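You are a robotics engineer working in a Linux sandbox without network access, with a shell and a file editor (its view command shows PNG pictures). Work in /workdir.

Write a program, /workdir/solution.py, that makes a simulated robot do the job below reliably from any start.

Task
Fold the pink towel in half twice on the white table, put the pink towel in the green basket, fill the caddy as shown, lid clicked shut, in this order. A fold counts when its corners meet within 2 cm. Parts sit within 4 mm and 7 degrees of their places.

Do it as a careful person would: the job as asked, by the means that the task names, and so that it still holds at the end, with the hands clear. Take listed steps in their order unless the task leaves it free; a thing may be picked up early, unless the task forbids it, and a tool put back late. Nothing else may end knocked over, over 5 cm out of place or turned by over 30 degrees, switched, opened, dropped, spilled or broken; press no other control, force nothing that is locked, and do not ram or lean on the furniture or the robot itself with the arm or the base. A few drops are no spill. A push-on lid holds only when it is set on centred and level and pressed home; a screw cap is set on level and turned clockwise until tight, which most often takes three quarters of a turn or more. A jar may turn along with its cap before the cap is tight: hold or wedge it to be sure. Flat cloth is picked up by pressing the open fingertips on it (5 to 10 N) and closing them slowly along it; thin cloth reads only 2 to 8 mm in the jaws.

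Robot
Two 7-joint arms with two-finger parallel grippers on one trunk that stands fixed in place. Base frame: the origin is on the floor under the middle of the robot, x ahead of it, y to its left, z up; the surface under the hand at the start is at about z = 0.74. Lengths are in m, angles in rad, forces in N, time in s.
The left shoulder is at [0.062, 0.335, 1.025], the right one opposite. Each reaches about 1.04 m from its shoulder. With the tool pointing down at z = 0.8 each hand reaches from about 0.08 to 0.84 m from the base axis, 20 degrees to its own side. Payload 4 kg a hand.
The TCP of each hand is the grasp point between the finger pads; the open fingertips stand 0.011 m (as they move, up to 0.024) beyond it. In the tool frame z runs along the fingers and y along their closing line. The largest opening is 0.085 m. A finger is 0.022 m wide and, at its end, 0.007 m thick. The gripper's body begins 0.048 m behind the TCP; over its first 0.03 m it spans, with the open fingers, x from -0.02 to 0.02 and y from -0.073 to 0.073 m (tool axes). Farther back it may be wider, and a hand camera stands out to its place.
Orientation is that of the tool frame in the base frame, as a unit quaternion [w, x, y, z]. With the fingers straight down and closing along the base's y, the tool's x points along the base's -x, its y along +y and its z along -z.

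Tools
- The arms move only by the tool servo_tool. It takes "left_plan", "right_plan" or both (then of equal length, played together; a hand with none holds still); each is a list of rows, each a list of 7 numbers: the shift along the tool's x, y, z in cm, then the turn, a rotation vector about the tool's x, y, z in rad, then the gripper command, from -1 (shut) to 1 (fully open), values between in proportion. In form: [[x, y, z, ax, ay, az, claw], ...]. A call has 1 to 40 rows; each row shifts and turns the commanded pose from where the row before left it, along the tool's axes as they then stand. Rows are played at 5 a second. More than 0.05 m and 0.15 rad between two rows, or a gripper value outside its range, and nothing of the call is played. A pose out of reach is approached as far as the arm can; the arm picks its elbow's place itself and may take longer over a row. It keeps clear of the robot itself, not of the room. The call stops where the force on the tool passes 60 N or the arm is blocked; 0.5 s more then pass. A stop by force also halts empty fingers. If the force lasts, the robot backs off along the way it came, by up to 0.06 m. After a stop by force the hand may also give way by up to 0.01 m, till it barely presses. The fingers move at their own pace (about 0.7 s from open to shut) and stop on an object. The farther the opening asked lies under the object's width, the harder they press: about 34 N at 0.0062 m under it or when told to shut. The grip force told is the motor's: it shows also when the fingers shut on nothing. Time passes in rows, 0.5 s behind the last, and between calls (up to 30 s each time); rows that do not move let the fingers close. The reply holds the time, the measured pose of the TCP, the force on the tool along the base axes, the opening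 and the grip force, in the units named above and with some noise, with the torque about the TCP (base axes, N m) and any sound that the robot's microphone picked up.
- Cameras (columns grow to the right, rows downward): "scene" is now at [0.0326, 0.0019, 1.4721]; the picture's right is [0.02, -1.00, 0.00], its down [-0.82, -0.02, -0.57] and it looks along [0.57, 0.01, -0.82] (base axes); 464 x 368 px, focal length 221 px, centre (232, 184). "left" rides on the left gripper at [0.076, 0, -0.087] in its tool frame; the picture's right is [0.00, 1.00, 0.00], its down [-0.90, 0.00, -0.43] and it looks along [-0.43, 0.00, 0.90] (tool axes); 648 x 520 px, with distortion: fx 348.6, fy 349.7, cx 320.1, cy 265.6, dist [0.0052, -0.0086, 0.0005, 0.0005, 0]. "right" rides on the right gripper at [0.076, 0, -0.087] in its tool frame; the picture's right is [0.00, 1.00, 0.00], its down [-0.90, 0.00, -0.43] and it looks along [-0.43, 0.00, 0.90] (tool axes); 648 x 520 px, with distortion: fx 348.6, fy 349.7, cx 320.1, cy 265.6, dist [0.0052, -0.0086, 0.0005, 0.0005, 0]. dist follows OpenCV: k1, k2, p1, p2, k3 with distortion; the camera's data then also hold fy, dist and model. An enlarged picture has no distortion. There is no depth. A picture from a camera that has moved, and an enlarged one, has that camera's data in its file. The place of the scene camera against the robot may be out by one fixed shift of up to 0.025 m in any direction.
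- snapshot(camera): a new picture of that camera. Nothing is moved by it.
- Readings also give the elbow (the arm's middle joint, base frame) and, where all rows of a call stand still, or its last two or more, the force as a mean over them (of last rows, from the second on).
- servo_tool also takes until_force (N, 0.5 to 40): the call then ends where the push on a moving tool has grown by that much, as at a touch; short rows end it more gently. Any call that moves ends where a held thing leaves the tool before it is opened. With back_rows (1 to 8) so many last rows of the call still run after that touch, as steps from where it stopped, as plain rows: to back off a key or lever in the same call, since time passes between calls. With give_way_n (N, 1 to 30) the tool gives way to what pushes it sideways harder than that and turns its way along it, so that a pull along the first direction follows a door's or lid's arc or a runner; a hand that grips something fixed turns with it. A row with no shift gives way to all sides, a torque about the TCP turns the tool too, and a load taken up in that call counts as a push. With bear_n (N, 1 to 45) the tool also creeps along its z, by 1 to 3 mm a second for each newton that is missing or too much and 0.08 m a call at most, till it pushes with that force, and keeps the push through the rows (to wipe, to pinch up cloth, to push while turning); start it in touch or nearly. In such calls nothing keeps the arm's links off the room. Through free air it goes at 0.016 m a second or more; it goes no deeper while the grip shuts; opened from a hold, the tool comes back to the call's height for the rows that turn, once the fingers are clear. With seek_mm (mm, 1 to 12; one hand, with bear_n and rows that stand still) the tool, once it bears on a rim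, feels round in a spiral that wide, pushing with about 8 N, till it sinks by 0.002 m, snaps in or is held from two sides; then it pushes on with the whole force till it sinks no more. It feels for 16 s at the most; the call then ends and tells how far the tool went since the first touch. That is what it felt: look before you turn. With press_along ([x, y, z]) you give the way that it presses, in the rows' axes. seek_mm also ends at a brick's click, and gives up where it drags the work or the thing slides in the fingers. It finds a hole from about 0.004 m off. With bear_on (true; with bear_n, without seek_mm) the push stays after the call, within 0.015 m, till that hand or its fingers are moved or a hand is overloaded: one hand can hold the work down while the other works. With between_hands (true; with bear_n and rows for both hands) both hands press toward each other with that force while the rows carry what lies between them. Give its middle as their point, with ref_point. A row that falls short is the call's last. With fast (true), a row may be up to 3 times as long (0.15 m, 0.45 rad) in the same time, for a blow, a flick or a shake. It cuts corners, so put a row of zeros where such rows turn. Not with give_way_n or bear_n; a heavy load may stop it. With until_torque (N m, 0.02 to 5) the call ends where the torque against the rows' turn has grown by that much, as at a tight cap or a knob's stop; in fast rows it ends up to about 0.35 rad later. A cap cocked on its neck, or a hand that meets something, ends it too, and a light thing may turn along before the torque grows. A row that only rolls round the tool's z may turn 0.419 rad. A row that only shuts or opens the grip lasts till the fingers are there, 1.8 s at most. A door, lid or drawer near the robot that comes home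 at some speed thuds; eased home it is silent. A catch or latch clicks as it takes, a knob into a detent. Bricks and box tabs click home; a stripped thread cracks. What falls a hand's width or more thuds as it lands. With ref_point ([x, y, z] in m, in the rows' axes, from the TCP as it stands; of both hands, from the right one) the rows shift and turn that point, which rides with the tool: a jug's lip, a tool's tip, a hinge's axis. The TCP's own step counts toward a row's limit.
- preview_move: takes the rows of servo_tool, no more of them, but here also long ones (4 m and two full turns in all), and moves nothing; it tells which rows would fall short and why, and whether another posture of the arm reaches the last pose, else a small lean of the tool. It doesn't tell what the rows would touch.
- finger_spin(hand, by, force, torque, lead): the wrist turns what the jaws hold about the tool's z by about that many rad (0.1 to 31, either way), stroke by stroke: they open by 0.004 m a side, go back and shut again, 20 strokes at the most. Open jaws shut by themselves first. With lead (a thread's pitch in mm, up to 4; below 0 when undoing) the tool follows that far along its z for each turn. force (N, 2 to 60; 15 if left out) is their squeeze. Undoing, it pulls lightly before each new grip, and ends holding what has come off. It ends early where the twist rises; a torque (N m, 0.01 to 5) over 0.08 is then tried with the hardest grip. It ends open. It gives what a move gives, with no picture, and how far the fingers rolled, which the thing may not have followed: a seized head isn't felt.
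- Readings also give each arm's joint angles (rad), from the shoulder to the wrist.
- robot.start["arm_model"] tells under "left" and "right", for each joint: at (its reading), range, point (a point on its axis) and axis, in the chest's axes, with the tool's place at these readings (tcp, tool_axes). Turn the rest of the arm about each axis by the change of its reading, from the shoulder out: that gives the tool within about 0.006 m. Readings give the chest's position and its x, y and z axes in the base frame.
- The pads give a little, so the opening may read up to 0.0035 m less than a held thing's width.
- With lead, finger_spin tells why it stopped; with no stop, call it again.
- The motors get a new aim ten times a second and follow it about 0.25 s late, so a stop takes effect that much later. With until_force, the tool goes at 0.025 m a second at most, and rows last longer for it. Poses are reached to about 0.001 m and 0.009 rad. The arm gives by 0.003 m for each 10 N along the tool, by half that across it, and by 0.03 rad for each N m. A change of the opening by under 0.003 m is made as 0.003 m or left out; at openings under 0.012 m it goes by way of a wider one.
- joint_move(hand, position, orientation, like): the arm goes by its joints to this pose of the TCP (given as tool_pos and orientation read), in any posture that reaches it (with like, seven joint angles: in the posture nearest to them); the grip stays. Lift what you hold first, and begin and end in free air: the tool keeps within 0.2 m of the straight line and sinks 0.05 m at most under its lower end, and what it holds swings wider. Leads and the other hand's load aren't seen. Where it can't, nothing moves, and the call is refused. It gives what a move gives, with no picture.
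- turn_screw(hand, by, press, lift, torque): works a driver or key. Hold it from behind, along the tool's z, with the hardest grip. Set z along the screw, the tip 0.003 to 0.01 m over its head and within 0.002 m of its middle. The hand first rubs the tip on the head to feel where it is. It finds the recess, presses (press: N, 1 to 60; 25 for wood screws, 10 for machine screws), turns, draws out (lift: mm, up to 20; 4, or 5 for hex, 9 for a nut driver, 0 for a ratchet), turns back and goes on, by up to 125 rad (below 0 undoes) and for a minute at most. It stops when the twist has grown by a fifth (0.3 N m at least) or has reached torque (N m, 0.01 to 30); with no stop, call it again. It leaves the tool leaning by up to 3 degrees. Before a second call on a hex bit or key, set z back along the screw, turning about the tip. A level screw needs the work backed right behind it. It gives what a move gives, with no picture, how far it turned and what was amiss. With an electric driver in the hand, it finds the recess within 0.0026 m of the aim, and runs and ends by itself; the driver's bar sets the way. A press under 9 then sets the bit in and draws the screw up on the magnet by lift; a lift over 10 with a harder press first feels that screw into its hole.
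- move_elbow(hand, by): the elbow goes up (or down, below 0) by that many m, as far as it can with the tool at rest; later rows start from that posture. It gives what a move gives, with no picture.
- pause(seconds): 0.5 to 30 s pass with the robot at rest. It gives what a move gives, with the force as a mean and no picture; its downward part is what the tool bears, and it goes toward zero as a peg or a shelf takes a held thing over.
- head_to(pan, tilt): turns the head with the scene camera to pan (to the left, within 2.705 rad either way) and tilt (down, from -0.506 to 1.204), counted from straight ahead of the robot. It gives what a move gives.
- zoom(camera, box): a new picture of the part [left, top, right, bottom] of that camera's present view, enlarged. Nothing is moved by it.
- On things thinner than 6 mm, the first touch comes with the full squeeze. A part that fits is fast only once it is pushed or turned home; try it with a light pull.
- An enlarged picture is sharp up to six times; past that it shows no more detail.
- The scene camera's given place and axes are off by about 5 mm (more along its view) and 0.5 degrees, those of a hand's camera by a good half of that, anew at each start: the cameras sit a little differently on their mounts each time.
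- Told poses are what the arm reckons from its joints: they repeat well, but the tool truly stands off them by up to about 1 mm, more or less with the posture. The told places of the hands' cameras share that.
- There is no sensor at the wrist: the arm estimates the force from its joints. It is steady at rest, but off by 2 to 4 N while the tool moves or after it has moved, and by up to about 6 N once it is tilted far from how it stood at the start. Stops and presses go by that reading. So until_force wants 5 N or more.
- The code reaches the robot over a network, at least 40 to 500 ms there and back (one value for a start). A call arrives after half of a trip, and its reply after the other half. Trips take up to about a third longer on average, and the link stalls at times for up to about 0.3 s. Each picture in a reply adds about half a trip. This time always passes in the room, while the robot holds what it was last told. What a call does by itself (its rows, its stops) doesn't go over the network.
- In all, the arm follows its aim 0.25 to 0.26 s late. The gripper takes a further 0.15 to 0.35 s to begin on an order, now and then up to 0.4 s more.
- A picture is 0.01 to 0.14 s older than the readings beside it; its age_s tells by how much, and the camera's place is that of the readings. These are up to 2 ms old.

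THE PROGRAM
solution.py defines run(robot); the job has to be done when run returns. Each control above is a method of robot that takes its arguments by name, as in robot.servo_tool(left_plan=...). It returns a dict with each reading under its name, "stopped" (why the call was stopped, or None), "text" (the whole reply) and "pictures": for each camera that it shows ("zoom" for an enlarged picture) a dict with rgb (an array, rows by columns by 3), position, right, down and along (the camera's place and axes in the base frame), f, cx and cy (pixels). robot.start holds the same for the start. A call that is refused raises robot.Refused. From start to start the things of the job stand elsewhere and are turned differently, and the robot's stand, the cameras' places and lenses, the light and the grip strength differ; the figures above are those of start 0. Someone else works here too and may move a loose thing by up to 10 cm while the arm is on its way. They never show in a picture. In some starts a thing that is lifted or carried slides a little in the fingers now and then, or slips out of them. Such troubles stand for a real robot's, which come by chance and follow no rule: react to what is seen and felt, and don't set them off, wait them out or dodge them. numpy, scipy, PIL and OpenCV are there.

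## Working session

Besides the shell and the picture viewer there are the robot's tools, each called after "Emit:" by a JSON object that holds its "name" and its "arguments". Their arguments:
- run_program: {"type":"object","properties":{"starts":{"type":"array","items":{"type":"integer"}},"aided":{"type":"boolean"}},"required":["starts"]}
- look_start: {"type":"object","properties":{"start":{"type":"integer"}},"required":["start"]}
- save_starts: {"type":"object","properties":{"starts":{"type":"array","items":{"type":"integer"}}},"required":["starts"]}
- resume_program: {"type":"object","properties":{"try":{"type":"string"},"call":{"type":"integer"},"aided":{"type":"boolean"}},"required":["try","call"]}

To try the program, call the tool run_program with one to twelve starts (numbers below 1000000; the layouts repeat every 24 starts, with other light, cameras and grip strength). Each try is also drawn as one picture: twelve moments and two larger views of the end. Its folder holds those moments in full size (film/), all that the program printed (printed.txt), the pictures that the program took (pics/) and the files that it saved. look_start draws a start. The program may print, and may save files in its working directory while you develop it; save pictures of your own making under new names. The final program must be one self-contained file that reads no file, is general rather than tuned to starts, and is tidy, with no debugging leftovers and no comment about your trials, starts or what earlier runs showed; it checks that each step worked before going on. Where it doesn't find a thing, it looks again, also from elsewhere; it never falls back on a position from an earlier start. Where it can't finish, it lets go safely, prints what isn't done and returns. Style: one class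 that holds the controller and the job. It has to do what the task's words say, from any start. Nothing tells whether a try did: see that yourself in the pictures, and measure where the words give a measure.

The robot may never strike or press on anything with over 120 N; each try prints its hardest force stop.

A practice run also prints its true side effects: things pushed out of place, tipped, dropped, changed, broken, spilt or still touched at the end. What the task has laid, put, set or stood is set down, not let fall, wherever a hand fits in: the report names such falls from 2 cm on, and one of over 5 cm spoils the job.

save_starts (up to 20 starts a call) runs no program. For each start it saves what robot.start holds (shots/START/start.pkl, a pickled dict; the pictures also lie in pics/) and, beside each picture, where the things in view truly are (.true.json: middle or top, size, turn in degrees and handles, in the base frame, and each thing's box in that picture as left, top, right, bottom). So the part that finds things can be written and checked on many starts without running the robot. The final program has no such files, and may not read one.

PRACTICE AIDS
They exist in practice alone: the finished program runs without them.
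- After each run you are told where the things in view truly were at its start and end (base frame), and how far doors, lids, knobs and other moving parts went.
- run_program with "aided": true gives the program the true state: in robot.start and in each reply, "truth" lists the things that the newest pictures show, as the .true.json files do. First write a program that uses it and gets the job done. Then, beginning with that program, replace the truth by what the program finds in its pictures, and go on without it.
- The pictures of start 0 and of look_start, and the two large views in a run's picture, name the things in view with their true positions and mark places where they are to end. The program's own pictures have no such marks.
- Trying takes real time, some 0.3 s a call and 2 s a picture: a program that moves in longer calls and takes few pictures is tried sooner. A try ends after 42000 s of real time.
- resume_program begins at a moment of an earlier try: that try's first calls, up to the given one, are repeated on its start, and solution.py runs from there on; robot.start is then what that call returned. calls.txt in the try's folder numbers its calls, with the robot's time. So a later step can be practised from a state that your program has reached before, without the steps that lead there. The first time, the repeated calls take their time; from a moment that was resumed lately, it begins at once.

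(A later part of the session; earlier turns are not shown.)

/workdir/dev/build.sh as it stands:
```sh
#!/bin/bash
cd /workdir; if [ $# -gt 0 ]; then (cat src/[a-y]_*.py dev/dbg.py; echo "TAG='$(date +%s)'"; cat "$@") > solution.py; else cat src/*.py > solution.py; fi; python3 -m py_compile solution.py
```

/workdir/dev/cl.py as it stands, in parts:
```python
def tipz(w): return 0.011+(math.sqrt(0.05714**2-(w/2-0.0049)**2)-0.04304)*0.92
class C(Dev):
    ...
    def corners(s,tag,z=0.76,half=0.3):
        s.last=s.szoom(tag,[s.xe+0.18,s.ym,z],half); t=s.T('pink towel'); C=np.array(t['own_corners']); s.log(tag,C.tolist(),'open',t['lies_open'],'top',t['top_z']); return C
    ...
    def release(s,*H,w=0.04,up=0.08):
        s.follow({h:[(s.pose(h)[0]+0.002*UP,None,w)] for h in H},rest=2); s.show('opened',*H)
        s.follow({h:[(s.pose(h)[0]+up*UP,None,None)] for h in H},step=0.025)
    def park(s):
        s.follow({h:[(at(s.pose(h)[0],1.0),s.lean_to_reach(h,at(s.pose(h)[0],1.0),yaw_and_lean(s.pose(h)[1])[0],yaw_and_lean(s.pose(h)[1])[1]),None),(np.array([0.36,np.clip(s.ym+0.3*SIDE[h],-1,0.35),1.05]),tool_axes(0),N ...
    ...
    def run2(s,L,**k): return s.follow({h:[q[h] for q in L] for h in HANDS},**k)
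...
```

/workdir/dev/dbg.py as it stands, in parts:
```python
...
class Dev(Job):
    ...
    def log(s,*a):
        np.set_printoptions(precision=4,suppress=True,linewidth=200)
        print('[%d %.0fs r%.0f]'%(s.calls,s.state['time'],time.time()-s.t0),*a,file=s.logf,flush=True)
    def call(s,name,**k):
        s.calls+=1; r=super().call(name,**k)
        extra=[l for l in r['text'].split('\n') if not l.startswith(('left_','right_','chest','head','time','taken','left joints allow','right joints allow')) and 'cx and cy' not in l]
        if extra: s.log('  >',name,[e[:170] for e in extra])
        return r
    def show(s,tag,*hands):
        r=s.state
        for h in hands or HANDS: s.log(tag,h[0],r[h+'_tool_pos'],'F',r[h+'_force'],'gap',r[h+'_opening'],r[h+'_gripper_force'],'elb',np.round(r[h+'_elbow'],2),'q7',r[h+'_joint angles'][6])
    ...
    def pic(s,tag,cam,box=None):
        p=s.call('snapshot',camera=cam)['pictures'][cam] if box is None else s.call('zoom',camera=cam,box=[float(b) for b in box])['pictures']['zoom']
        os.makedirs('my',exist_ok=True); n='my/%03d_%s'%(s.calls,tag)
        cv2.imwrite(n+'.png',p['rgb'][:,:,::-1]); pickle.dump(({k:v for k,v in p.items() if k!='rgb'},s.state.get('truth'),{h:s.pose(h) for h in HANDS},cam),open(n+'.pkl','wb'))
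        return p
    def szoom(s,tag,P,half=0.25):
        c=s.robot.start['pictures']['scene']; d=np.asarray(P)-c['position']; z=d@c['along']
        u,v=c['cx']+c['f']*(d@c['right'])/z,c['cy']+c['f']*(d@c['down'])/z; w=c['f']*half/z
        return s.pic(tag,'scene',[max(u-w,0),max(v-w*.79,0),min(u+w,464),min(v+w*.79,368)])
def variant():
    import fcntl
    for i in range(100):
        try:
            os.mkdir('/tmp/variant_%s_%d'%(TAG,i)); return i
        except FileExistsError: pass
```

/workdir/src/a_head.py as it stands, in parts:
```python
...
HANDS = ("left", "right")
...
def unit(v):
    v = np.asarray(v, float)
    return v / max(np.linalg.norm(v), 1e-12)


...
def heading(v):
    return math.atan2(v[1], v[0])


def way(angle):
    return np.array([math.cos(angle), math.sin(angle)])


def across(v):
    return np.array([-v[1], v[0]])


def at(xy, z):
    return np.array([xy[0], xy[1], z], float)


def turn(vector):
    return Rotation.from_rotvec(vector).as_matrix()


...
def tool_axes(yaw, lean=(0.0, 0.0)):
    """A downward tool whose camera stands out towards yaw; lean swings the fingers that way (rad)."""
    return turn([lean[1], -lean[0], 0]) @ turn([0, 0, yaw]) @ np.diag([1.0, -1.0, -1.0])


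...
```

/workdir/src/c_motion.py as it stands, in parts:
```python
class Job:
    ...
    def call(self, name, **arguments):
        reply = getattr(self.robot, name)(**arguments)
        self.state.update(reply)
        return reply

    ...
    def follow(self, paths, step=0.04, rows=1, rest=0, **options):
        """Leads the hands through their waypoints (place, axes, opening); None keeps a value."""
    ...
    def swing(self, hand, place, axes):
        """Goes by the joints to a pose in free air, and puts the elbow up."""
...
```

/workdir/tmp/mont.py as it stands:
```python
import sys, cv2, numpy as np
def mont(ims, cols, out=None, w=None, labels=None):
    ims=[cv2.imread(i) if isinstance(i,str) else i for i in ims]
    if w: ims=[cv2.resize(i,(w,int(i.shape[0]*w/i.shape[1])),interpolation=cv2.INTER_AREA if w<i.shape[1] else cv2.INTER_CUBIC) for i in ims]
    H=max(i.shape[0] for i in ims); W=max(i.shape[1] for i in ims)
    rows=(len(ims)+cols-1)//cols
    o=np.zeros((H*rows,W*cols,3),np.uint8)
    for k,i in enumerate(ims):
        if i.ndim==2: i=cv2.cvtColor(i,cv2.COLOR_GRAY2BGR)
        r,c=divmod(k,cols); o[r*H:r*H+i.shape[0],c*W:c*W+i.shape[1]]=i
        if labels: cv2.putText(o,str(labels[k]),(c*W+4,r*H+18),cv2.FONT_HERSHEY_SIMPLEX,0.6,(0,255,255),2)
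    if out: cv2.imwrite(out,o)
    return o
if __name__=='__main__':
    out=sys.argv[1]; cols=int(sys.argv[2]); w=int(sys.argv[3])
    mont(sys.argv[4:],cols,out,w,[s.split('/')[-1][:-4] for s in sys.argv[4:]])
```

View /workdir/tmp/a.png

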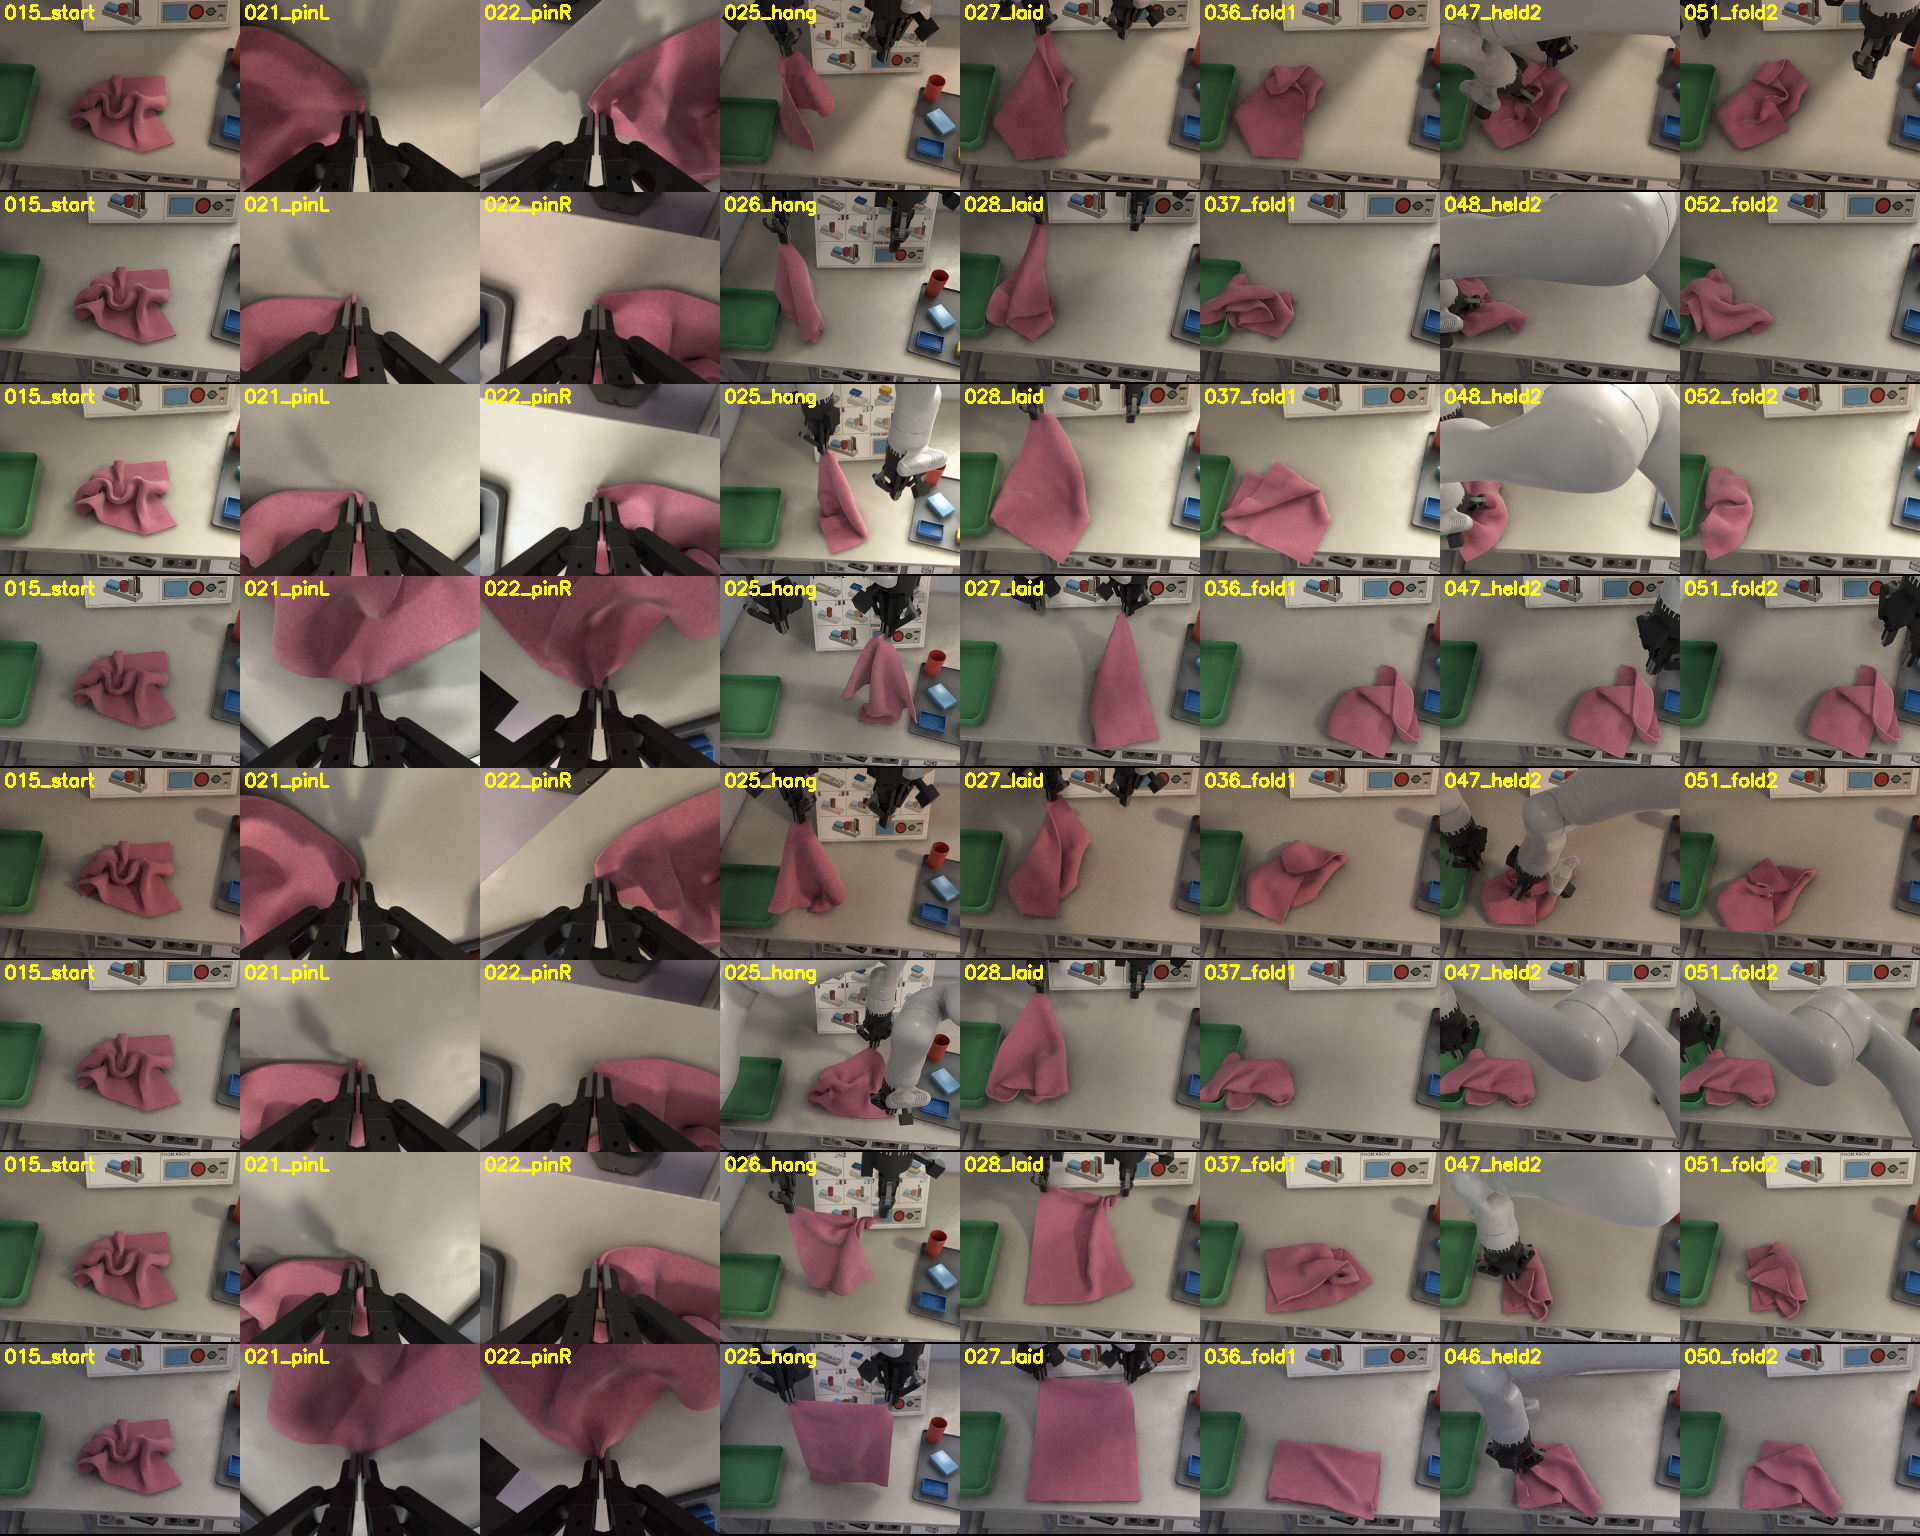

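View /workdir/tmp/b.png

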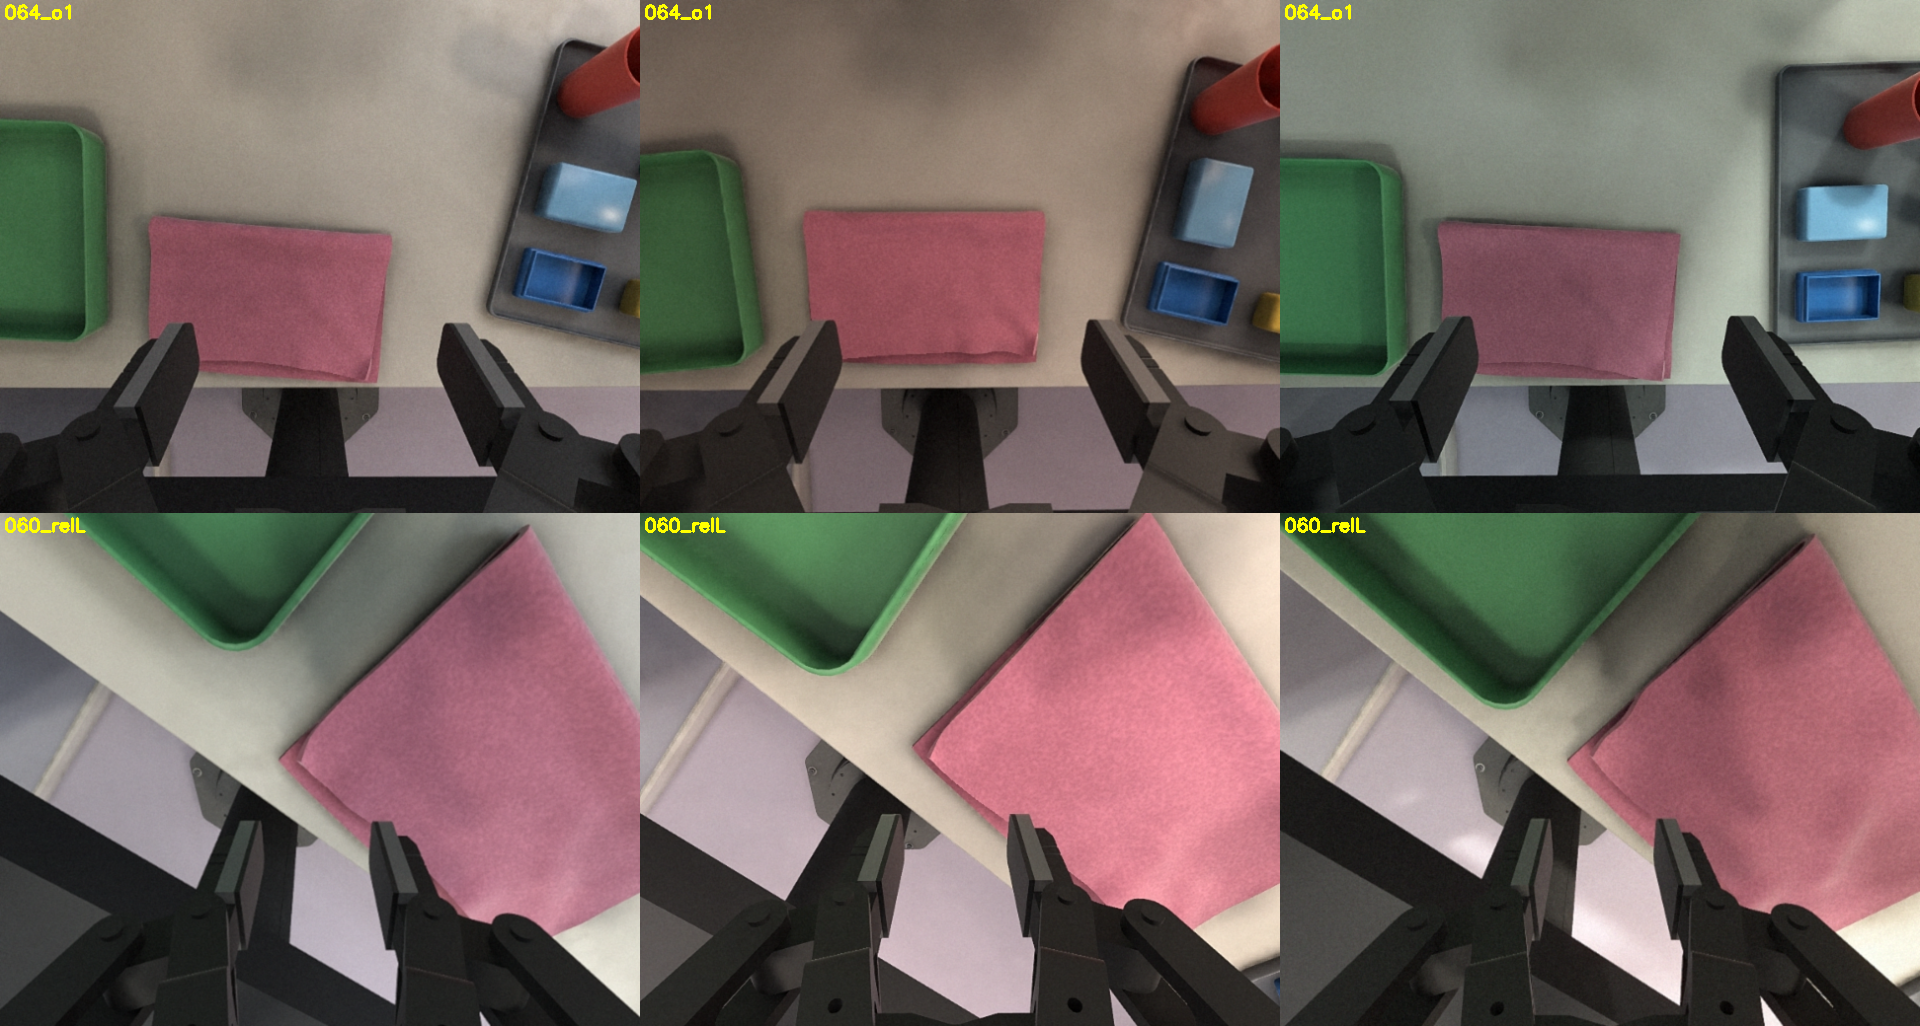

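```bash
cd /workdir
cat > dev/cl2.py <<'EOF'
TABLE=0.74
class D(C):
    def resume(s,xe,ym,bk): s.xe,s.ym,s.bk=xe,ym,np.array(bk); s.robot.start['pictures']={'scene':s.call('snapshot',camera='scene')['pictures']['scene']}
    def tcp(s,tips,R,w): return tips-tipz(w)*R[:,2]
    def nip(s,G,w,z=TABLE+0.0005):
        """G: hand -> (xy of fingertip centre, axes)"""
        T=lambda h,w,dz=0: s.tcp(at(G[h][0],z+dz+0.011*abs(G[h][1][2,0])),G[h][1],w)
        s.follow({h:[(T(h,w,0.03),G[h][1],w)] for h in G})
        s.follow({h:[(T(h,w),G[h][1],w)] for h in G},step=0.012); s.show('pressed',*G)
        P={h:s.pose(h)[0]-T(h,w) for h in G}; ws=list(np.arange(w-0.008,0.011,-0.008))+[0.]
        s.follow({h:[(P[h]+T(h,x,0.0001*i),None,x) for i,x in enumerate(ws,1)] for h in G},rest=3); s.show('closed',*G)
    def scoop(s,G,t,w):
        """G: hand -> (xy of inner fingertip, inward, axes)"""
        def pose(h,x,dz=0):
            p,n,R0=G[h]; tau=min(math.asin(min(t/max(x,1e-3),1)),0.3); R=turn(tau*np.array([n[1],-n[0],0]))@R0
            c=at(p,TABLE+t+dz+0.011*abs(R0[2,0]))-x/2*at(n*math.cos(tau),math.sin(tau)); return s.tcp(c,R,x),R
        s.follow({h:[(*pose(h,w,0.03),w)] for h in G})
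        s.follow({h:[(*pose(h,w),w)] for h in G},step=0.012); s.show('pressed',*G)
        ws=list(np.arange(w,0.011,-0.004)); cmd=ws[2:]+[0.,0.]
        P={h:s.pose(h)[0]-pose(h,w)[0] for h in G}
        s.follow({h:[(pose(h,x,0.0001*(i+1))[0]+P[h],pose(h,x)[1],c) for i,(x,c) in enumerate(zip(ws,cmd))] for h in G},rest=3); s.show('closed',*G)
    def rigid(s,c0,a0):
        """poses of both hands as a function of the held edge's centre, normal heading and fingertip height"""
        S={h:s.pose(h) for h in HANDS}
        def P(c,a,dz):
            Q=turn([0,0,a-a0]); return {h:(at(c,dz)+Q@(S[h][0]-at(c0,0)),Q@S[h][1],None) for h in HANDS}
        return P
def spread(K): return max(np.linalg.norm(p-q) for p in K for q in K)
EOF
cat > dev/e7.py <<'EOF'
def run(robot):
    s=D(robot); V=variant(); s.log('variant',V); s.resume(0.38,0.02,[0.515,0.326,0.76]); xe,ym=s.xe,s.ym
    K=s.corners('fold1')[:,:2]; order=np.argsort(K[:,1]); Rr=K[order[:2]].mean(0); L=K[order[2:]].mean(0); n=unit(L-Rr); f=-across(n)
    Rr=Rr-0.003*f-0.003*n
    Cn={'left':Rr,'right':Rr+0.165*f}; B={'left':unit(n+f),'right':unit(n-f)}
    if V%2==0:
        G={h:(Cn[h]+0.024*B[h],tool_axes(heading(B[h]),0.35*B[h])) for h in HANDS}
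        for h in ('right','left'): s.follow({h:[(at(G[h][0]-0.03*B[h],0.92),G[h][1],0.06)]})
        s.nip(G,0.06)
    else:
        G={'left':(Cn['left']+0.035*B['left'],B['left'],tool_axes(heading(B['left'])-math.pi/2,0.4*way(heading(B['left'])-math.pi/2))),'right':(Cn['right']+0.035*B['right'],B['right'],tool_axes(heading(B['right'])-math.pi/2))}
        for h in ('right','left'): s.follow({h:[(at(G[h][0]-0.03*B[h],0.92),G[h][2],0.045)]})
        s.scoop(G,0.007,0.045)
    s.pic('pinL','left'); s.pic('pinR','right')
    c0=Rr+0.0825*f; a0=heading(n); P=s.rigid(c0,a0); X=lambda x,dz:P([xe+x,ym],0,dz)
    s.run2([P(c0+0.02*n,a0,0.06),P(c0+0.09*n,a0*0.7,0.18),X(0.07,0.27)],step=0.035); s.show('hang'); s.corners('hang',0.85)
    s.run2([X(0.02,0.26),X(0.035,0.235),X(0.24,0.07)],step=0.03); K=s.corners('laid')
    free=K[np.argsort(K[:,0])[:2],:2].mean(0); c=free+[-0.003,0.0825*np.sign(ym-free[1])]; s.log('free',free,c)
    X=lambda x,dz:P(c+[x,0],0,dz)
    s.run2([X(0.12,0.09),X(0.05,0.06),X(0.01,0.028),X(0,0.014)],step=0.025); s.show('folded'); s.corners('held'); s.pic('foldL','left')
    s.release('left','right',w=0.05); s.pic('relL','left'); s.park(); K=s.corners('fold2',half=0.2); s.log('ERR2',spread(K))
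    h='left'; n=np.array([-1.,0]); p=c+[0.125-0.04,0]; R=tool_axes(-math.pi/2)
    s.follow({h:[(at(p,0.9),R,0.055)]}); s.pic('pre3',h); s.scoop({h:(p,n,R)},0.016,0.055); s.pic('pin3',h); s.corners('pin3',half=0.2)
    p0,R=s.pose(h); b=s.bk[:2]
    s.follow({h:[(p0+[-0.02,0,0.06],R,None),(p0+[-0.05,0,0.17],R,None),(at(b+[-0.07,0],p0[2]+0.17),R,None)]},step=0.035); s.corners('carry',0.8,0.45)
    s.follow({h:[(at(b+[-0.07,0],p0[2]+0.115),R,None),(at(b+[0.02,0],p0[2]+0.04),R,None),(at(b+[0.035,0],p0[2]+0.006),R,None)]},step=0.025); s.show('inb',h)
    s.release(h,w=0.055); s.pic('rel3',h); s.park(); s.szoom('basket',s.bk,0.2); K=np.array(s.T('pink towel')['own_corners']); s.log('ERR3',K.tolist(),spread(K))
EOF
dev/build.sh dev/cl.py dev/cl2.py dev/e7.py; tail -3 runs/009_start9/calls.txt | cut -c1-200
```

```text
63 144.5 s servo_tool
64 144.7 s snapshot
65 147.7 s servo_tool
```

Emit:
{"name": "resume_program", "arguments": {"try": "009_start9", "call": 65, "aided": true}}

```text
start 9: the program ran to its end; ended at 209 s after 36 calls; force stops 0; side effects: none; picture: runs/010_start9/film.png
truly, at the start (base frame, m): pink towel middle [0.523, -0.013, 0.76], its own corners [[0.555, -0.006, 0.743], [0.455, 0.068, 0.746], [0.465, -0.153, 0.743], [0.629, -0.038, 0.806]], 37% lying open; white table top [0.78, -0.31, 0.74], turned -90.0 degrees; green basket top [0.505, 0.333, 0.744], turned -86.0 degrees; wash caddy middle [0.641, -0.076, 0.758], turned -145.0 degrees; blue soap dish middle [0.481, -0.28, 0.754], turned -103.0 degrees; yellow soap middle [0.456, -0.39, 0.757], turned -103.0 degrees; red tooth mug middle [0.676, -0.297, 0.788], turned -130.0 degrees; toothpaste tube middle [0.674, -0.391, 0.806], turned -39.0 degrees; wooden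 comb middle [0.6, -0.425, 0.819], turned -103.0 degrees; orange toothbrush middle [0.649, -0.452, 0.833], turned -103.0 degrees; soap dish lid middle [0.578, -0.294, 0.755], turned 168.0 degrees; grey toiletries tray middle [0.561, -0.355, 0.762], turned -103.0 degrees; green basket middle [0.505, 0.333, 0.76], turned -86.0 degrees
truly, at the end (base frame, m): pink towel middle [0.454, 0.254, 0.764], its own corners [[0.468, 0.371, 0.747], [0.514, 0.346, 0.751], [0.55, 0.105, 0.743], [0.38, 0.134, 0.743]], 42% lying open; green basket top [0.515, 0.326, 0.744], turned -85.0 degrees; wash caddy middle [0.449, -0.684, 0.758], turned -145.0 degrees; blue soap dish middle [0.481, -0.28, 0.754], turned -103.0 degrees; yellow soap middle [0.456, -0.39, 0.757], turned -103.0 degrees; red tooth mug middle [0.676, -0.297, 0.788], turned -130.0 degrees; toothpaste tube middle [0.674, -0.391, 0.806], turned -39.0 degrees; soap dish lid middle [0.578, -0.294, 0.755], turned 168.0 degrees; green basket middle [0.515, 0.326, 0.76], turned -85.0 degrees; grey toiletries tray middle [0.561, -0.355, 0.762], turned -103.0 degrees
```

Emit:
{"name": "resume_program", "arguments": {"try": "009_start9", "call": 65, "aided": true}}

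```text
start 9: the program ran to its end; ended at 203 s after 36 calls; force stops 0; side effects: none; picture: runs/011_start9/film.png
truly, at the start (base frame, m): pink towel middle [0.523, -0.013, 0.76], its own corners [[0.555, -0.006, 0.743], [0.455, 0.068, 0.746], [0.465, -0.153, 0.743], [0.629, -0.038, 0.806]], 37% lying open; white table top [0.78, -0.31, 0.74], turned -90.0 degrees; green basket top [0.505, 0.333, 0.744], turned -86.0 degrees; wash caddy middle [0.641, -0.076, 0.758], turned -145.0 degrees; blue soap dish middle [0.481, -0.28, 0.754], turned -103.0 degrees; yellow soap middle [0.456, -0.39, 0.757], turned -103.0 degrees; red tooth mug middle [0.676, -0.297, 0.788], turned -130.0 degrees; toothpaste tube middle [0.674, -0.391, 0.806], turned -39.0 degrees; wooden comb middle [0.6, -0.425, 0.819], turned -103.0 degrees; orange toothbrush middle [0.649, -0.452, 0.833], turned -103.0 degrees; soap dish lid middle [0.578, -0.294, 0.755], turned 168.0 degrees; grey toiletries tray middle [0.561, -0.355, 0.762], turned -103.0 degrees; green basket middle [0.505, 0.333, 0.76], turned -86.0 degrees
truly, at the end (base frame, m): pink towel middle [0.5, -0.036, 0.762], its own corners [[0.405, 0.035, 0.75], [0.501, 0.033, 0.743], [0.444, -0.021, 0.743], [0.42, -0.035, 0.747]], 25% lying open; green basket top [0.515, 0.326, 0.744], turned -85.0 degrees; wash caddy middle [0.449, -0.684, 0.758], turned -145.0 degrees; blue soap dish middle [0.481, -0.28, 0.754], turned -103.0 degrees; yellow soap middle [0.456, -0.39, 0.757], turned -103.0 degrees; red tooth mug middle [0.676, -0.297, 0.788], turned -130.0 degrees; toothpaste tube middle [0.674, -0.391, 0.806], turned -39.0 degrees; soap dish lid middle [0.578, -0.294, 0.755], turned 168.0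 degrees; green basket middle [0.515, 0.326, 0.76], turned -85.0 degrees; grey toiletries tray middle [0.561, -0.355, 0.762], turned -103.0 degrees
```

```bash
cd /workdir; ls -d runs/01*; for d in runs/01[01]*; do echo == $d; grep -h "variant\|ERR\|closed\|pressed\|free\|  > \|hang \[" $d/log.txt | sed 's/elb.*//' | cut -c1-200; done
```

```text
runs/010_start9
runs/011_start9
== runs/010_start9
[0 148s r0] variant 0
[6 159s r78] pressed l [0.4185, -0.0992, 0.7628] F [0.3, -0.1, 2.0] gap 0.0604 0.1 
[6 159s r78] pressed r [0.5578, -0.101, 0.7627] F [2.9, -1.7, 3.8] gap 0.0604 0.2 
[7 165s r221] closed l [0.4174, -0.101, 0.7682] F [1.8, -0.3, 1.0] gap 0.0036 27.9 
[7 165s r221] closed r [0.5588, -0.1021, 0.7686] F [-0.4, -1.9, 4.0] gap 0.0056 18.1 
[11 169s r351] hang [[0.459, 0.093, 1.02], [0.506, 0.111, 0.813], [0.494, -0.01, 0.743], [0.467, -0.099, 0.85]] open 0.16 top 1.029
[13 173s r428] free [ 0.4845 -0.049 ] [0.4815 0.0335]
[21 184s r570] ERR2 0.1958392197696876
[25 191s r582] pressed l [0.5987, 0.0337, 0.7676] F [-1.5, 0.2, 2.6] gap 0.0559 0.1 
[26 194s r596] closed l [0.581, 0.0338, 0.7772] F [2.0, 0.6, 0.1] gap 0.0056 17.0 
[29 199s r624]   > servo_tool ['the left upper arm leant on something, up to 31 N', 'stops so far: 1', 'stopped in row 15 (left hand): the arm was blocked (upper arm on something outside); the command
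[31 201s r639]   > servo_tool ['the left upper arm leant on something, up to 77 N', 'hardest press of base, trunk or arm so far: 76 N', 'stops so far: 2', 'stopped in row 4 (left hand): the arm was bl
[32 203s r647]   > servo_tool ['hardest press of base, trunk or arm so far: 76 N', 'stops so far: 2']
[33 205s r650]   > servo_tool ['hardest press of base, trunk or arm so far: 76 N', 'stops so far: 2']
[35 208s r657]   > servo_tool ['hardest press of base, trunk or arm so far: 76 N', 'stops so far: 2']
[36 208s r658] ERR3 [[0.468, 0.371, 0.747], [0.514, 0.346, 0.751], [0.55, 0.105, 0.743], [0.38, 0.134, 0.743]] 0.27838103383671814
== runs/011_start9
[0 148s r0] variant 1
[6 159s r19] pressed l [0.4071, -0.0993, 0.7681] F [-0.5, 0.5, 0.7] gap 0.0461 0.4 
[6 159s r19] pressed r [0.5646, -0.1062, 0.766] F [1.1, -1.5, 8.3] gap 0.0452 0.7 
[7 162s r41] closed l [0.4154, -0.0896, 0.7712] F [0.2, -0.2, 0.3] gap 0.0053 5.7 
[7 162s r41] closed r [0.5562, -0.0983, 0.769] F [1.0, -1.4, 4.8] gap 0.0065 11.5 
[10 167s r84]   > servo_tool ['the left upper arm leant on something, up to 69 N', 'hardest press of base, trunk or arm so far: 68 N', 'stops so far: 1', 'stopped in row 16 (left hand): the arm was bl
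[11 167s r87] hang [[0.454, 0.061, 1.02], [0.494, 0.091, 0.777], [0.452, -0.019, 0.743], [0.413, -0.008, 0.859]] open 0.18 top 1.02
[12 169s r95]   > servo_tool ['the left upper arm leant on something, up to 24 N', 'hardest press of base, trunk or arm so far: 68 N', 'stops so far: 2', 'stopped in row 2 (left hand): the arm was blo
[13 169s r97] free [ 0.4245 -0.004 ] [0.4215 0.0785]
[14 171s r110]   > servo_tool ['the left upper arm leant on something, up to 66 N', 'hardest press of base, trunk or arm so far: 68 N', 'stops so far: 3', 'stopped in row 3 (left hand): the arm was bl
[17 173s r125]   > servo_tool ['hardest press of base, trunk or arm so far: 68 N', 'stops so far: 3']
[18 174s r128]   > servo_tool ['hardest press of base, trunk or arm so far: 68 N', 'stops so far: 3']
[20 180s r137]   > servo_tool ['hardest press of base, trunk or arm so far: 68 N', 'stops so far: 3']
[21 180s r138] ERR2 0.10583477689304213
[22 183s r144]   > servo_tool ['hardest press of base, trunk or arm so far: 68 N', 'stops so far: 3']
[24 185s r149]   > servo_tool ['hardest press of base, trunk or arm so far: 68 N', 'stops so far: 3']
[25 186s r153]   > servo_tool ['hardest press of base, trunk or arm so far: 68 N', 'stops so far: 3']
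[25 186s r153] pressed l [0.5396, 0.0779, 0.7679] F [1.3, 1.4, 1.1] gap 0.0559 0.3 
[26 190s r160]   > servo_tool ['hardest press of base, trunk or arm so far: 68 N', 'stops so far: 3']
[26 190s r160] closed l [0.522, 0.0782, 0.7786] F [0.6, -0.4, -0.5] gap 0.0 23.0 
[29 194s r169]   > servo_tool ['the left upper arm leant on something, up to 29 N', 'hardest press of base, trunk or arm so far: 68 N', 'stops so far: 4', 'stopped in row 13 (left hand): the arm was b
[31 196s r174]   > servo_tool ['the left upper arm leant on something, up to 63 N', 'hardest press of base, trunk or arm so far: 68 N', 'stops so far: 5', 'stopped in row 3 (left hand): the arm was bl
[32 197s r177]   > servo_tool ['hardest press of base, trunk or arm so far: 68 N', 'stops so far: 5']
[33 199s r179]   > servo_tool ['hardest press of base, trunk or arm so far: 68 N', 'stops so far: 5']
[35 203s r186]   > servo_tool ['hardest press of base, trunk or arm so far: 68 N', 'stops so far: 5']
[36 203s r188] ERR3 [[0.405, 0.035, 0.75], [0.501, 0.033, 0.743], [0.444, -0.021, 0.743], [0.42, -0.035, 0.747]] 0.10583477689304213
```

```bash
cd /workdir
python3 tmp/mont.py tmp/a.png 6 310 $(for s in 010 011; do for t in fold1 pinL pinR hang laid fold2; do ls runs/${s}_start9/my/*_$t.png | head -1; done; done); grep -h "elb" runs/01[01]*/log.txt | grep "\] [a-z0-9]* l " | sed 's/F \[.*elb/elb/' | cut -c1-120; grep -h "leant" runs/01[01]*/log.txt | head -2 | cut -c1-600
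```

```text
[6 159s r78] pressed l [0.4185, -0.0992, 0.7628] elb [0.22 0.02 1.27] q7 -2.026
[7 165s r221] closed l [0.4174, -0.101, 0.7682] elb [0.22 0.02 1.27] q7 -2.025
[10 169s r349] hang l [0.4614, 0.0887, 1.0387] elb [0.15 0.34 1.44] q7 0.209
[14 176s r497] folded l [0.4933, 0.1058, 0.7827] elb [0.32 0.28 1.35] q7 0.11
[17 178s r550] opened l [0.4937, 0.107, 0.7844] elb [0.32 0.28 1.36] q7 0.108
[25 191s r582] pressed l [0.5987, 0.0337, 0.7676] elb [0.45 0.22 1.14] q7 0.942
[26 194s r596] closed l [0.581, 0.0338, 0.7772] elb [0.45 0.23 1.16] q7 0.899
[31 201s r639] inb l [0.4494, 0.3108, 0.9171] elb [0.28 0.43 1.37] q7 1.187
[32 203s r647] opened l [0.4495, 0.3103, 0.9193] elb [0.28 0.43 1.37] q7 1.187
[6 159s r19] pressed l [0.4071, -0.0993, 0.7681] elb [0.18 0.06 1.32] q7 -0.709
[7 162s r41] closed l [0.4154, -0.0896, 0.7712] elb [0.14 0.03 1.31] q7 -0.757
[10 167s r84] hang l [0.459, 0.073, 1.0292] elb [0.25 0.43 1.39] q7 1.44
[14 171s r110] folded l [0.4602, 0.0796, 1.0193] elb [0.25 0.43 1.39] q7 1.564
[17 173s r125] opened l [0.4602, 0.0794, 1.0216] elb [0.24 0.43 1.39] q7 1.56
[25 186s r153] pressed l [0.5396, 0.0779, 0.7679] elb [0.45 0.31 1.18] q7 0.749
[26 190s r160] closed l [0.522, 0.0782, 0.7786] elb [0.44 0.31 1.2 ] q7 0.728
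[31 196s r174] inb l [0.4505, 0.2392, 0.9411] elb [0.32 0.43 1.34] q7 0.955
[32 197s r177] opened l [0.4505, 0.2392, 0.943] elb [0.32 0.43 1.34] q7 0.956
[29 199s r624]   > servo_tool ['the left upper arm leant on something, up to 31 N', 'stops so far: 1', 'stopped in row 15 (left hand): the arm was blocked (upper arm on something outside); the commanded pose is now the measured one']
[31 201s r639]   > servo_tool ['the left upper arm leant on something, up to 77 N', 'hardest press of base, trunk or arm so far: 76 N', 'stops so far: 2', 'stopped in row 4 (left hand): the arm was blocked (upper arm on something outside); the commanded pose is now the measured one']
```

View /workdir/tmp/a.png

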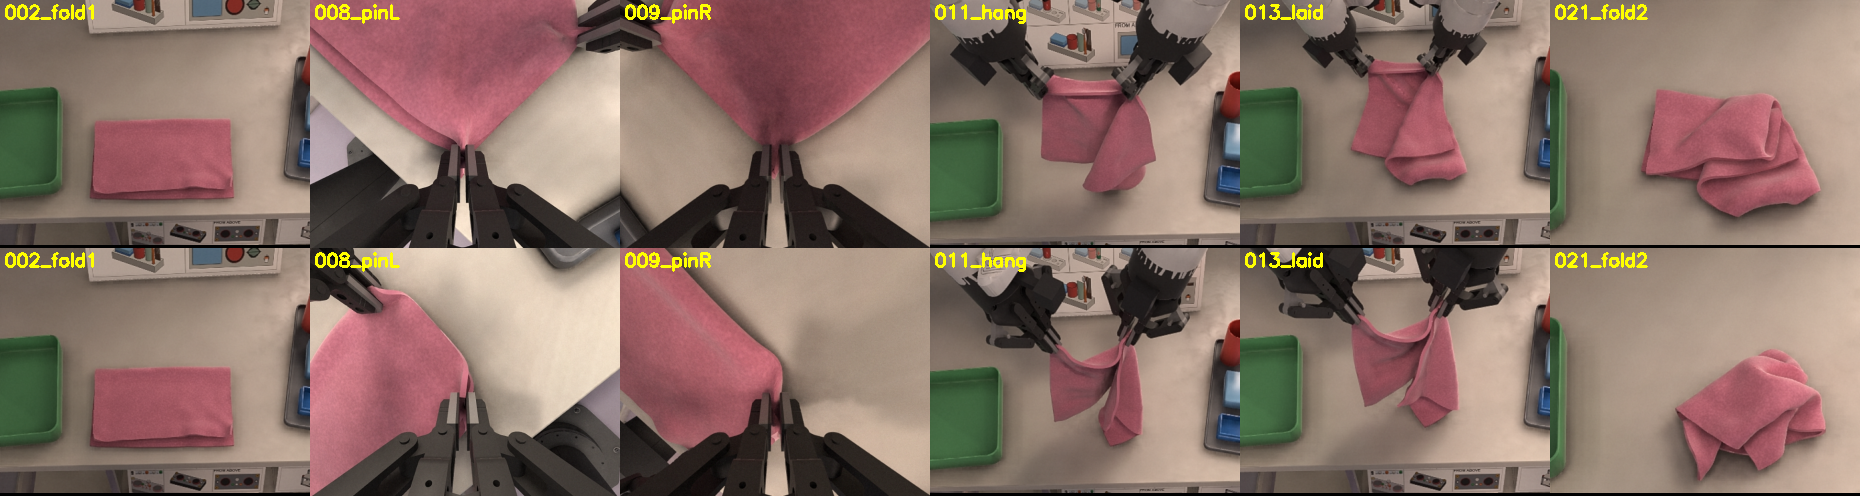

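```bash
cd /workdir && python3 - <<'EOF'
s=open('dev/dbg.py').read()
s=s.replace("s.calls+=1; r=super().call(name,**k)","s.calls+=1; q0={h:list(s.state[h+'_joint angles']) for h in HANDS}; r=super().call(name,**k)\n        if name not in ('snapshot','zoom'):\n            with open('moves.pkl','ab') as f: pickle.dump((s.calls,name,k,q0,{a:b for a,b in r.items() if a not in ('pictures','truth')}),f)")
s=s.replace("'right joints allow'))","'right joints allow','stops so far','hardest press'))")
open('dev/dbg.py','w').write(s)
s=open('dev/cl2.py').read()
s=s.replace("def nip(s,G,w,z=TABLE+0.0005):","def nip(s,G,w,z=TABLE-0.002):").replace("(P[h]+T(h,x,0.0001*i),None,x)","(P[h]+T(h,x,-0.00005*i),None,x)")
open('dev/cl2.py','w').write(s)
EOF
cat > dev/e8.py <<'EOF'
def run(robot):
    s=D(robot); V=variant(); s.log('variant',V); s.resume(0.38,0.02,[0.515,0.326,0.76]); xe,ym=s.xe,s.ym
    K=s.corners('fold1',half=0.2)[:,:2]; Cn={'left':K[2]+[-0.003,0.003],'right':K[3]+[-0.003,-0.003]}; B={'left':unit([1,-1]),'right':unit([1,1])}
    if V==0:
        G={'left':(Cn['left']+0.018*B['left'],tool_axes(heading(B['left']))),'right':(Cn['right']+0.028*B['right'],tool_axes(heading(B['right']),0.35*B['right']))}; w=0.068; z=TABLE-0.002
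    else:
        G={'left':(Cn['left']+0.02*B['left'],tool_axes(heading(B['left'])+math.pi/2)),'right':(Cn['right']+[0.035,0.025],tool_axes(-math.pi/2))}; w=0.05; z=TABLE+0.005
    for h in HANDS: s.swing(h,at(G[h][0],0.9),G[h][1])
    s.nip(G,w,z); s.pic('pinL','left'); s.pic('pinR','right')
    s.follow({h:[(s.pose(h)[0]+[0.01,0,0.06],None,None)] for h in HANDS}); s.show('up'); s.corners('up',half=0.2); s.pic('upL','left'); s.pic('upR','right')
    s.follow({h:[(s.pose(h)[0]+[-0.01,0,-0.052],None,None)] for h in HANDS},step=0.02)
    s.release('left','right',w=0.05); s.pic('relL','left'); s.pic('relR','right'); s.corners('rel',half=0.2)
EOF
dev/build.sh dev/cl.py dev/cl2.py dev/e8.py
```

```text
(no output)
```

Emit:
{"name": "resume_program", "arguments": {"try": "009_start9", "call": 65, "aided": true}}

```text
start 9: the program ran to its end; ended at 170 s after 19 calls; force stops 0; side effects: none; picture: runs/012_start9/film.png
truly, at the start (base frame, m): pink towel middle [0.523, -0.013, 0.76], its own corners [[0.555, -0.006, 0.743], [0.455, 0.068, 0.746], [0.465, -0.153, 0.743], [0.629, -0.038, 0.806]], 37% lying open; white table top [0.78, -0.31, 0.74], turned -90.0 degrees; green basket top [0.505, 0.333, 0.744], turned -86.0 degrees; wash caddy middle [0.641, -0.076, 0.758], turned -145.0 degrees; blue soap dish middle [0.481, -0.28, 0.754], turned -103.0 degrees; yellow soap middle [0.456, -0.39, 0.757], turned -103.0 degrees; red tooth mug middle [0.676, -0.297, 0.788], turned -130.0 degrees; toothpaste tube middle [0.674, -0.391, 0.806], turned -39.0 degrees; wooden comb middle [0.6, -0.425, 0.819], turned -103.0 degrees; orange toothbrush middle [0.649, -0.452, 0.833], turned -103.0 degrees; soap dish lid middle [0.578, -0.294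, 0.755], turned 168.0 degrees; grey toiletries tray middle [0.561, -0.355, 0.762], turned -103.0 degrees; green basket middle [0.505, 0.333, 0.76], turned -86.0 degrees
truly, at the end (base frame, m): pink towel middle [0.475, 0.012, 0.746], its own corners [[0.393, -0.102, 0.758], [0.401, 0.138, 0.76], [0.397, 0.132, 0.743], [0.389, -0.112, 0.746]], 50% lying open; green basket top [0.515, 0.326, 0.744], turned -85.0 degrees; wash caddy middle [0.449, -0.684, 0.758], turned -145.0 degrees; blue soap dish middle [0.481, -0.28, 0.754], turned -103.0 degrees; yellow soap middle [0.456, -0.39, 0.757], turned -103.0 degrees; wooden comb middle [0.6, -0.425, 0.819], turned -103.0 degrees; soap dish lid middle [0.578, -0.294, 0.755], turned 168.0 degrees; green basket middle [0.515, 0.326, 0.76], turned -85.0 degrees; grey toiletries tray middle [0.561, -0.355, 0.762], turned -103.0 degrees
```

Emit:
{"name": "resume_program", "arguments": {"try": "009_start9", "call": 65, "aided": true}}

```text
start 9: the program ran to its end; ended at 180 s after 19 calls; force stops 0; side effects: none; picture: runs/013_start9/film.png
truly, at the start (base frame, m): pink towel middle [0.523, -0.013, 0.76], its own corners [[0.555, -0.006, 0.743], [0.455, 0.068, 0.746], [0.465, -0.153, 0.743], [0.629, -0.038, 0.806]], 37% lying open; white table top [0.78, -0.31, 0.74], turned -90.0 degrees; green basket top [0.505, 0.333, 0.744], turned -86.0 degrees; wash caddy middle [0.641, -0.076, 0.758], turned -145.0 degrees; blue soap dish middle [0.481, -0.28, 0.754], turned -103.0 degrees; yellow soap middle [0.456, -0.39, 0.757], turned -103.0 degrees; red tooth mug middle [0.676, -0.297, 0.788], turned -130.0 degrees; toothpaste tube middle [0.674, -0.391, 0.806], turned -39.0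 degrees; wooden comb middle [0.6, -0.425, 0.819], turned -103.0 degrees; orange toothbrush middle [0.649, -0.452, 0.833], turned -103.0 degrees; soap dish lid middle [0.578, -0.294, 0.755], turned 168.0 degrees; grey toiletries tray middle [0.561, -0.355, 0.762], turned -103.0 degrees; green basket middle [0.505, 0.333, 0.76], turned -86.0 degrees
truly, at the end (base frame, m): pink towel middle [0.464, 0.019, 0.746], its own corners [[0.378, -0.101, 0.754], [0.395, 0.147, 0.754], [0.394, 0.15, 0.743], [0.378, -0.103, 0.743]], 51% lying open; green basket top [0.515, 0.326, 0.744], turned -85.0 degrees; wash caddy middle [0.449, -0.684, 0.758], turned -145.0 degrees; blue soap dish middle [0.481, -0.28, 0.754], turned -103.0 degrees; yellow soap middle [0.456, -0.39, 0.757], turned -103.0 degrees; red tooth mug middle [0.676, -0.297, 0.788], turned -130.0 degrees; toothpaste tube middle [0.674, -0.391, 0.806], turned -39.0 degrees; wooden comb middle [0.6, -0.425, 0.819], turned -103.0 degrees; orange toothbrush middle [0.649, -0.452, 0.833], turned -103.0 degrees; soap dish lid middle [0.578, -0.294, 0.755], turned 168.0 degrees; green basket middle [0.515, 0.326, 0.76], turned -85.0 degrees; grey toiletries tray middle [0.561, -0.355, 0.762], turned -103.0 degrees
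```

```bash
cd /workdir; for d in runs/01[23]*; do echo == $d; grep -h "variant\|ERR\|closed\|pressed\|  > \| \[\[" $d/log.txt | sed 's/elb.*//' | cut -c1-200; done; python3 tmp/mont.py tmp/a.png 6 310 $(for s in 012 013; do for t in pinL pinR upL upR relL relR; do ls runs/${s}_start9/my/*_$t.png | head -1; done; done)
```

```text
== runs/012_start9
[0 148s r0] variant 0
[2 148s r2] fold1 [[0.415, -0.106, 0.76], [0.413, 0.134, 0.756], [0.407, 0.143, 0.743], [0.403, -0.112, 0.743]] open 0.53 top 0.76
[6 157s r18] pressed l [0.4165, 0.1338, 0.7564] F [-0.9, -0.4, 3.8] gap 0.0683 0.7 
[6 157s r18] pressed r [0.416, -0.0993, 0.7596] F [1.8, -1.2, 6.5] gap 0.0689 0.8 
[7 161s r51] closed l [0.417, 0.1331, 0.7639] F [-1.1, -0.4, 3.7] gap 0.0041 27.7 
[7 161s r51] closed r [0.4154, -0.1013, 0.7666] F [3.2, -1.9, 7.5] gap 0.006 16.5 
[11 163s r76] up [[0.422, -0.103, 0.826], [0.427, 0.133, 0.815], [0.426, 0.134, 0.801], [0.415, -0.109, 0.806]] open 0.4 top 0.826
[19 169s r123] rel [[0.393, -0.102, 0.758], [0.401, 0.138, 0.76], [0.397, 0.132, 0.743], [0.389, -0.112, 0.746]] open 0.5 top 0.76
== runs/013_start9
[0 148s r0] variant 1
[2 148s r2] fold1 [[0.415, -0.106, 0.76], [0.413, 0.134, 0.756], [0.407, 0.143, 0.743], [0.403, -0.112, 0.743]] open 0.53 top 0.76
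[6 163s r31] pressed l [0.4185, 0.1318, 0.7668] F [-0.4, 1.2, 3.6] gap 0.0503 0.3 
[6 163s r31] pressed r [0.4352, -0.0897, 0.7673] F [1.7, -2.3, 6.4] gap 0.0503 0.7 
[7 172s r130] closed l [0.4189, 0.1306, 0.7702] F [-0.4, -3.4, 3.0] gap 0.0071 3.2 
[7 172s r130] closed r [0.436, -0.0872, 0.7715] F [1.4, -0.2, 6.5] gap 0.0088 11.3 
[11 173s r153] up [[0.442, -0.105, 0.817], [0.426, 0.131, 0.819], [0.393, 0.151, 0.743], [0.384, -0.105, 0.743]] open 0.51 top 0.821
[19 179s r199] rel [[0.378, -0.101, 0.754], [0.395, 0.147, 0.754], [0.394, 0.15, 0.743], [0.378, -0.103, 0.743]] open 0.51 top 0.755
```

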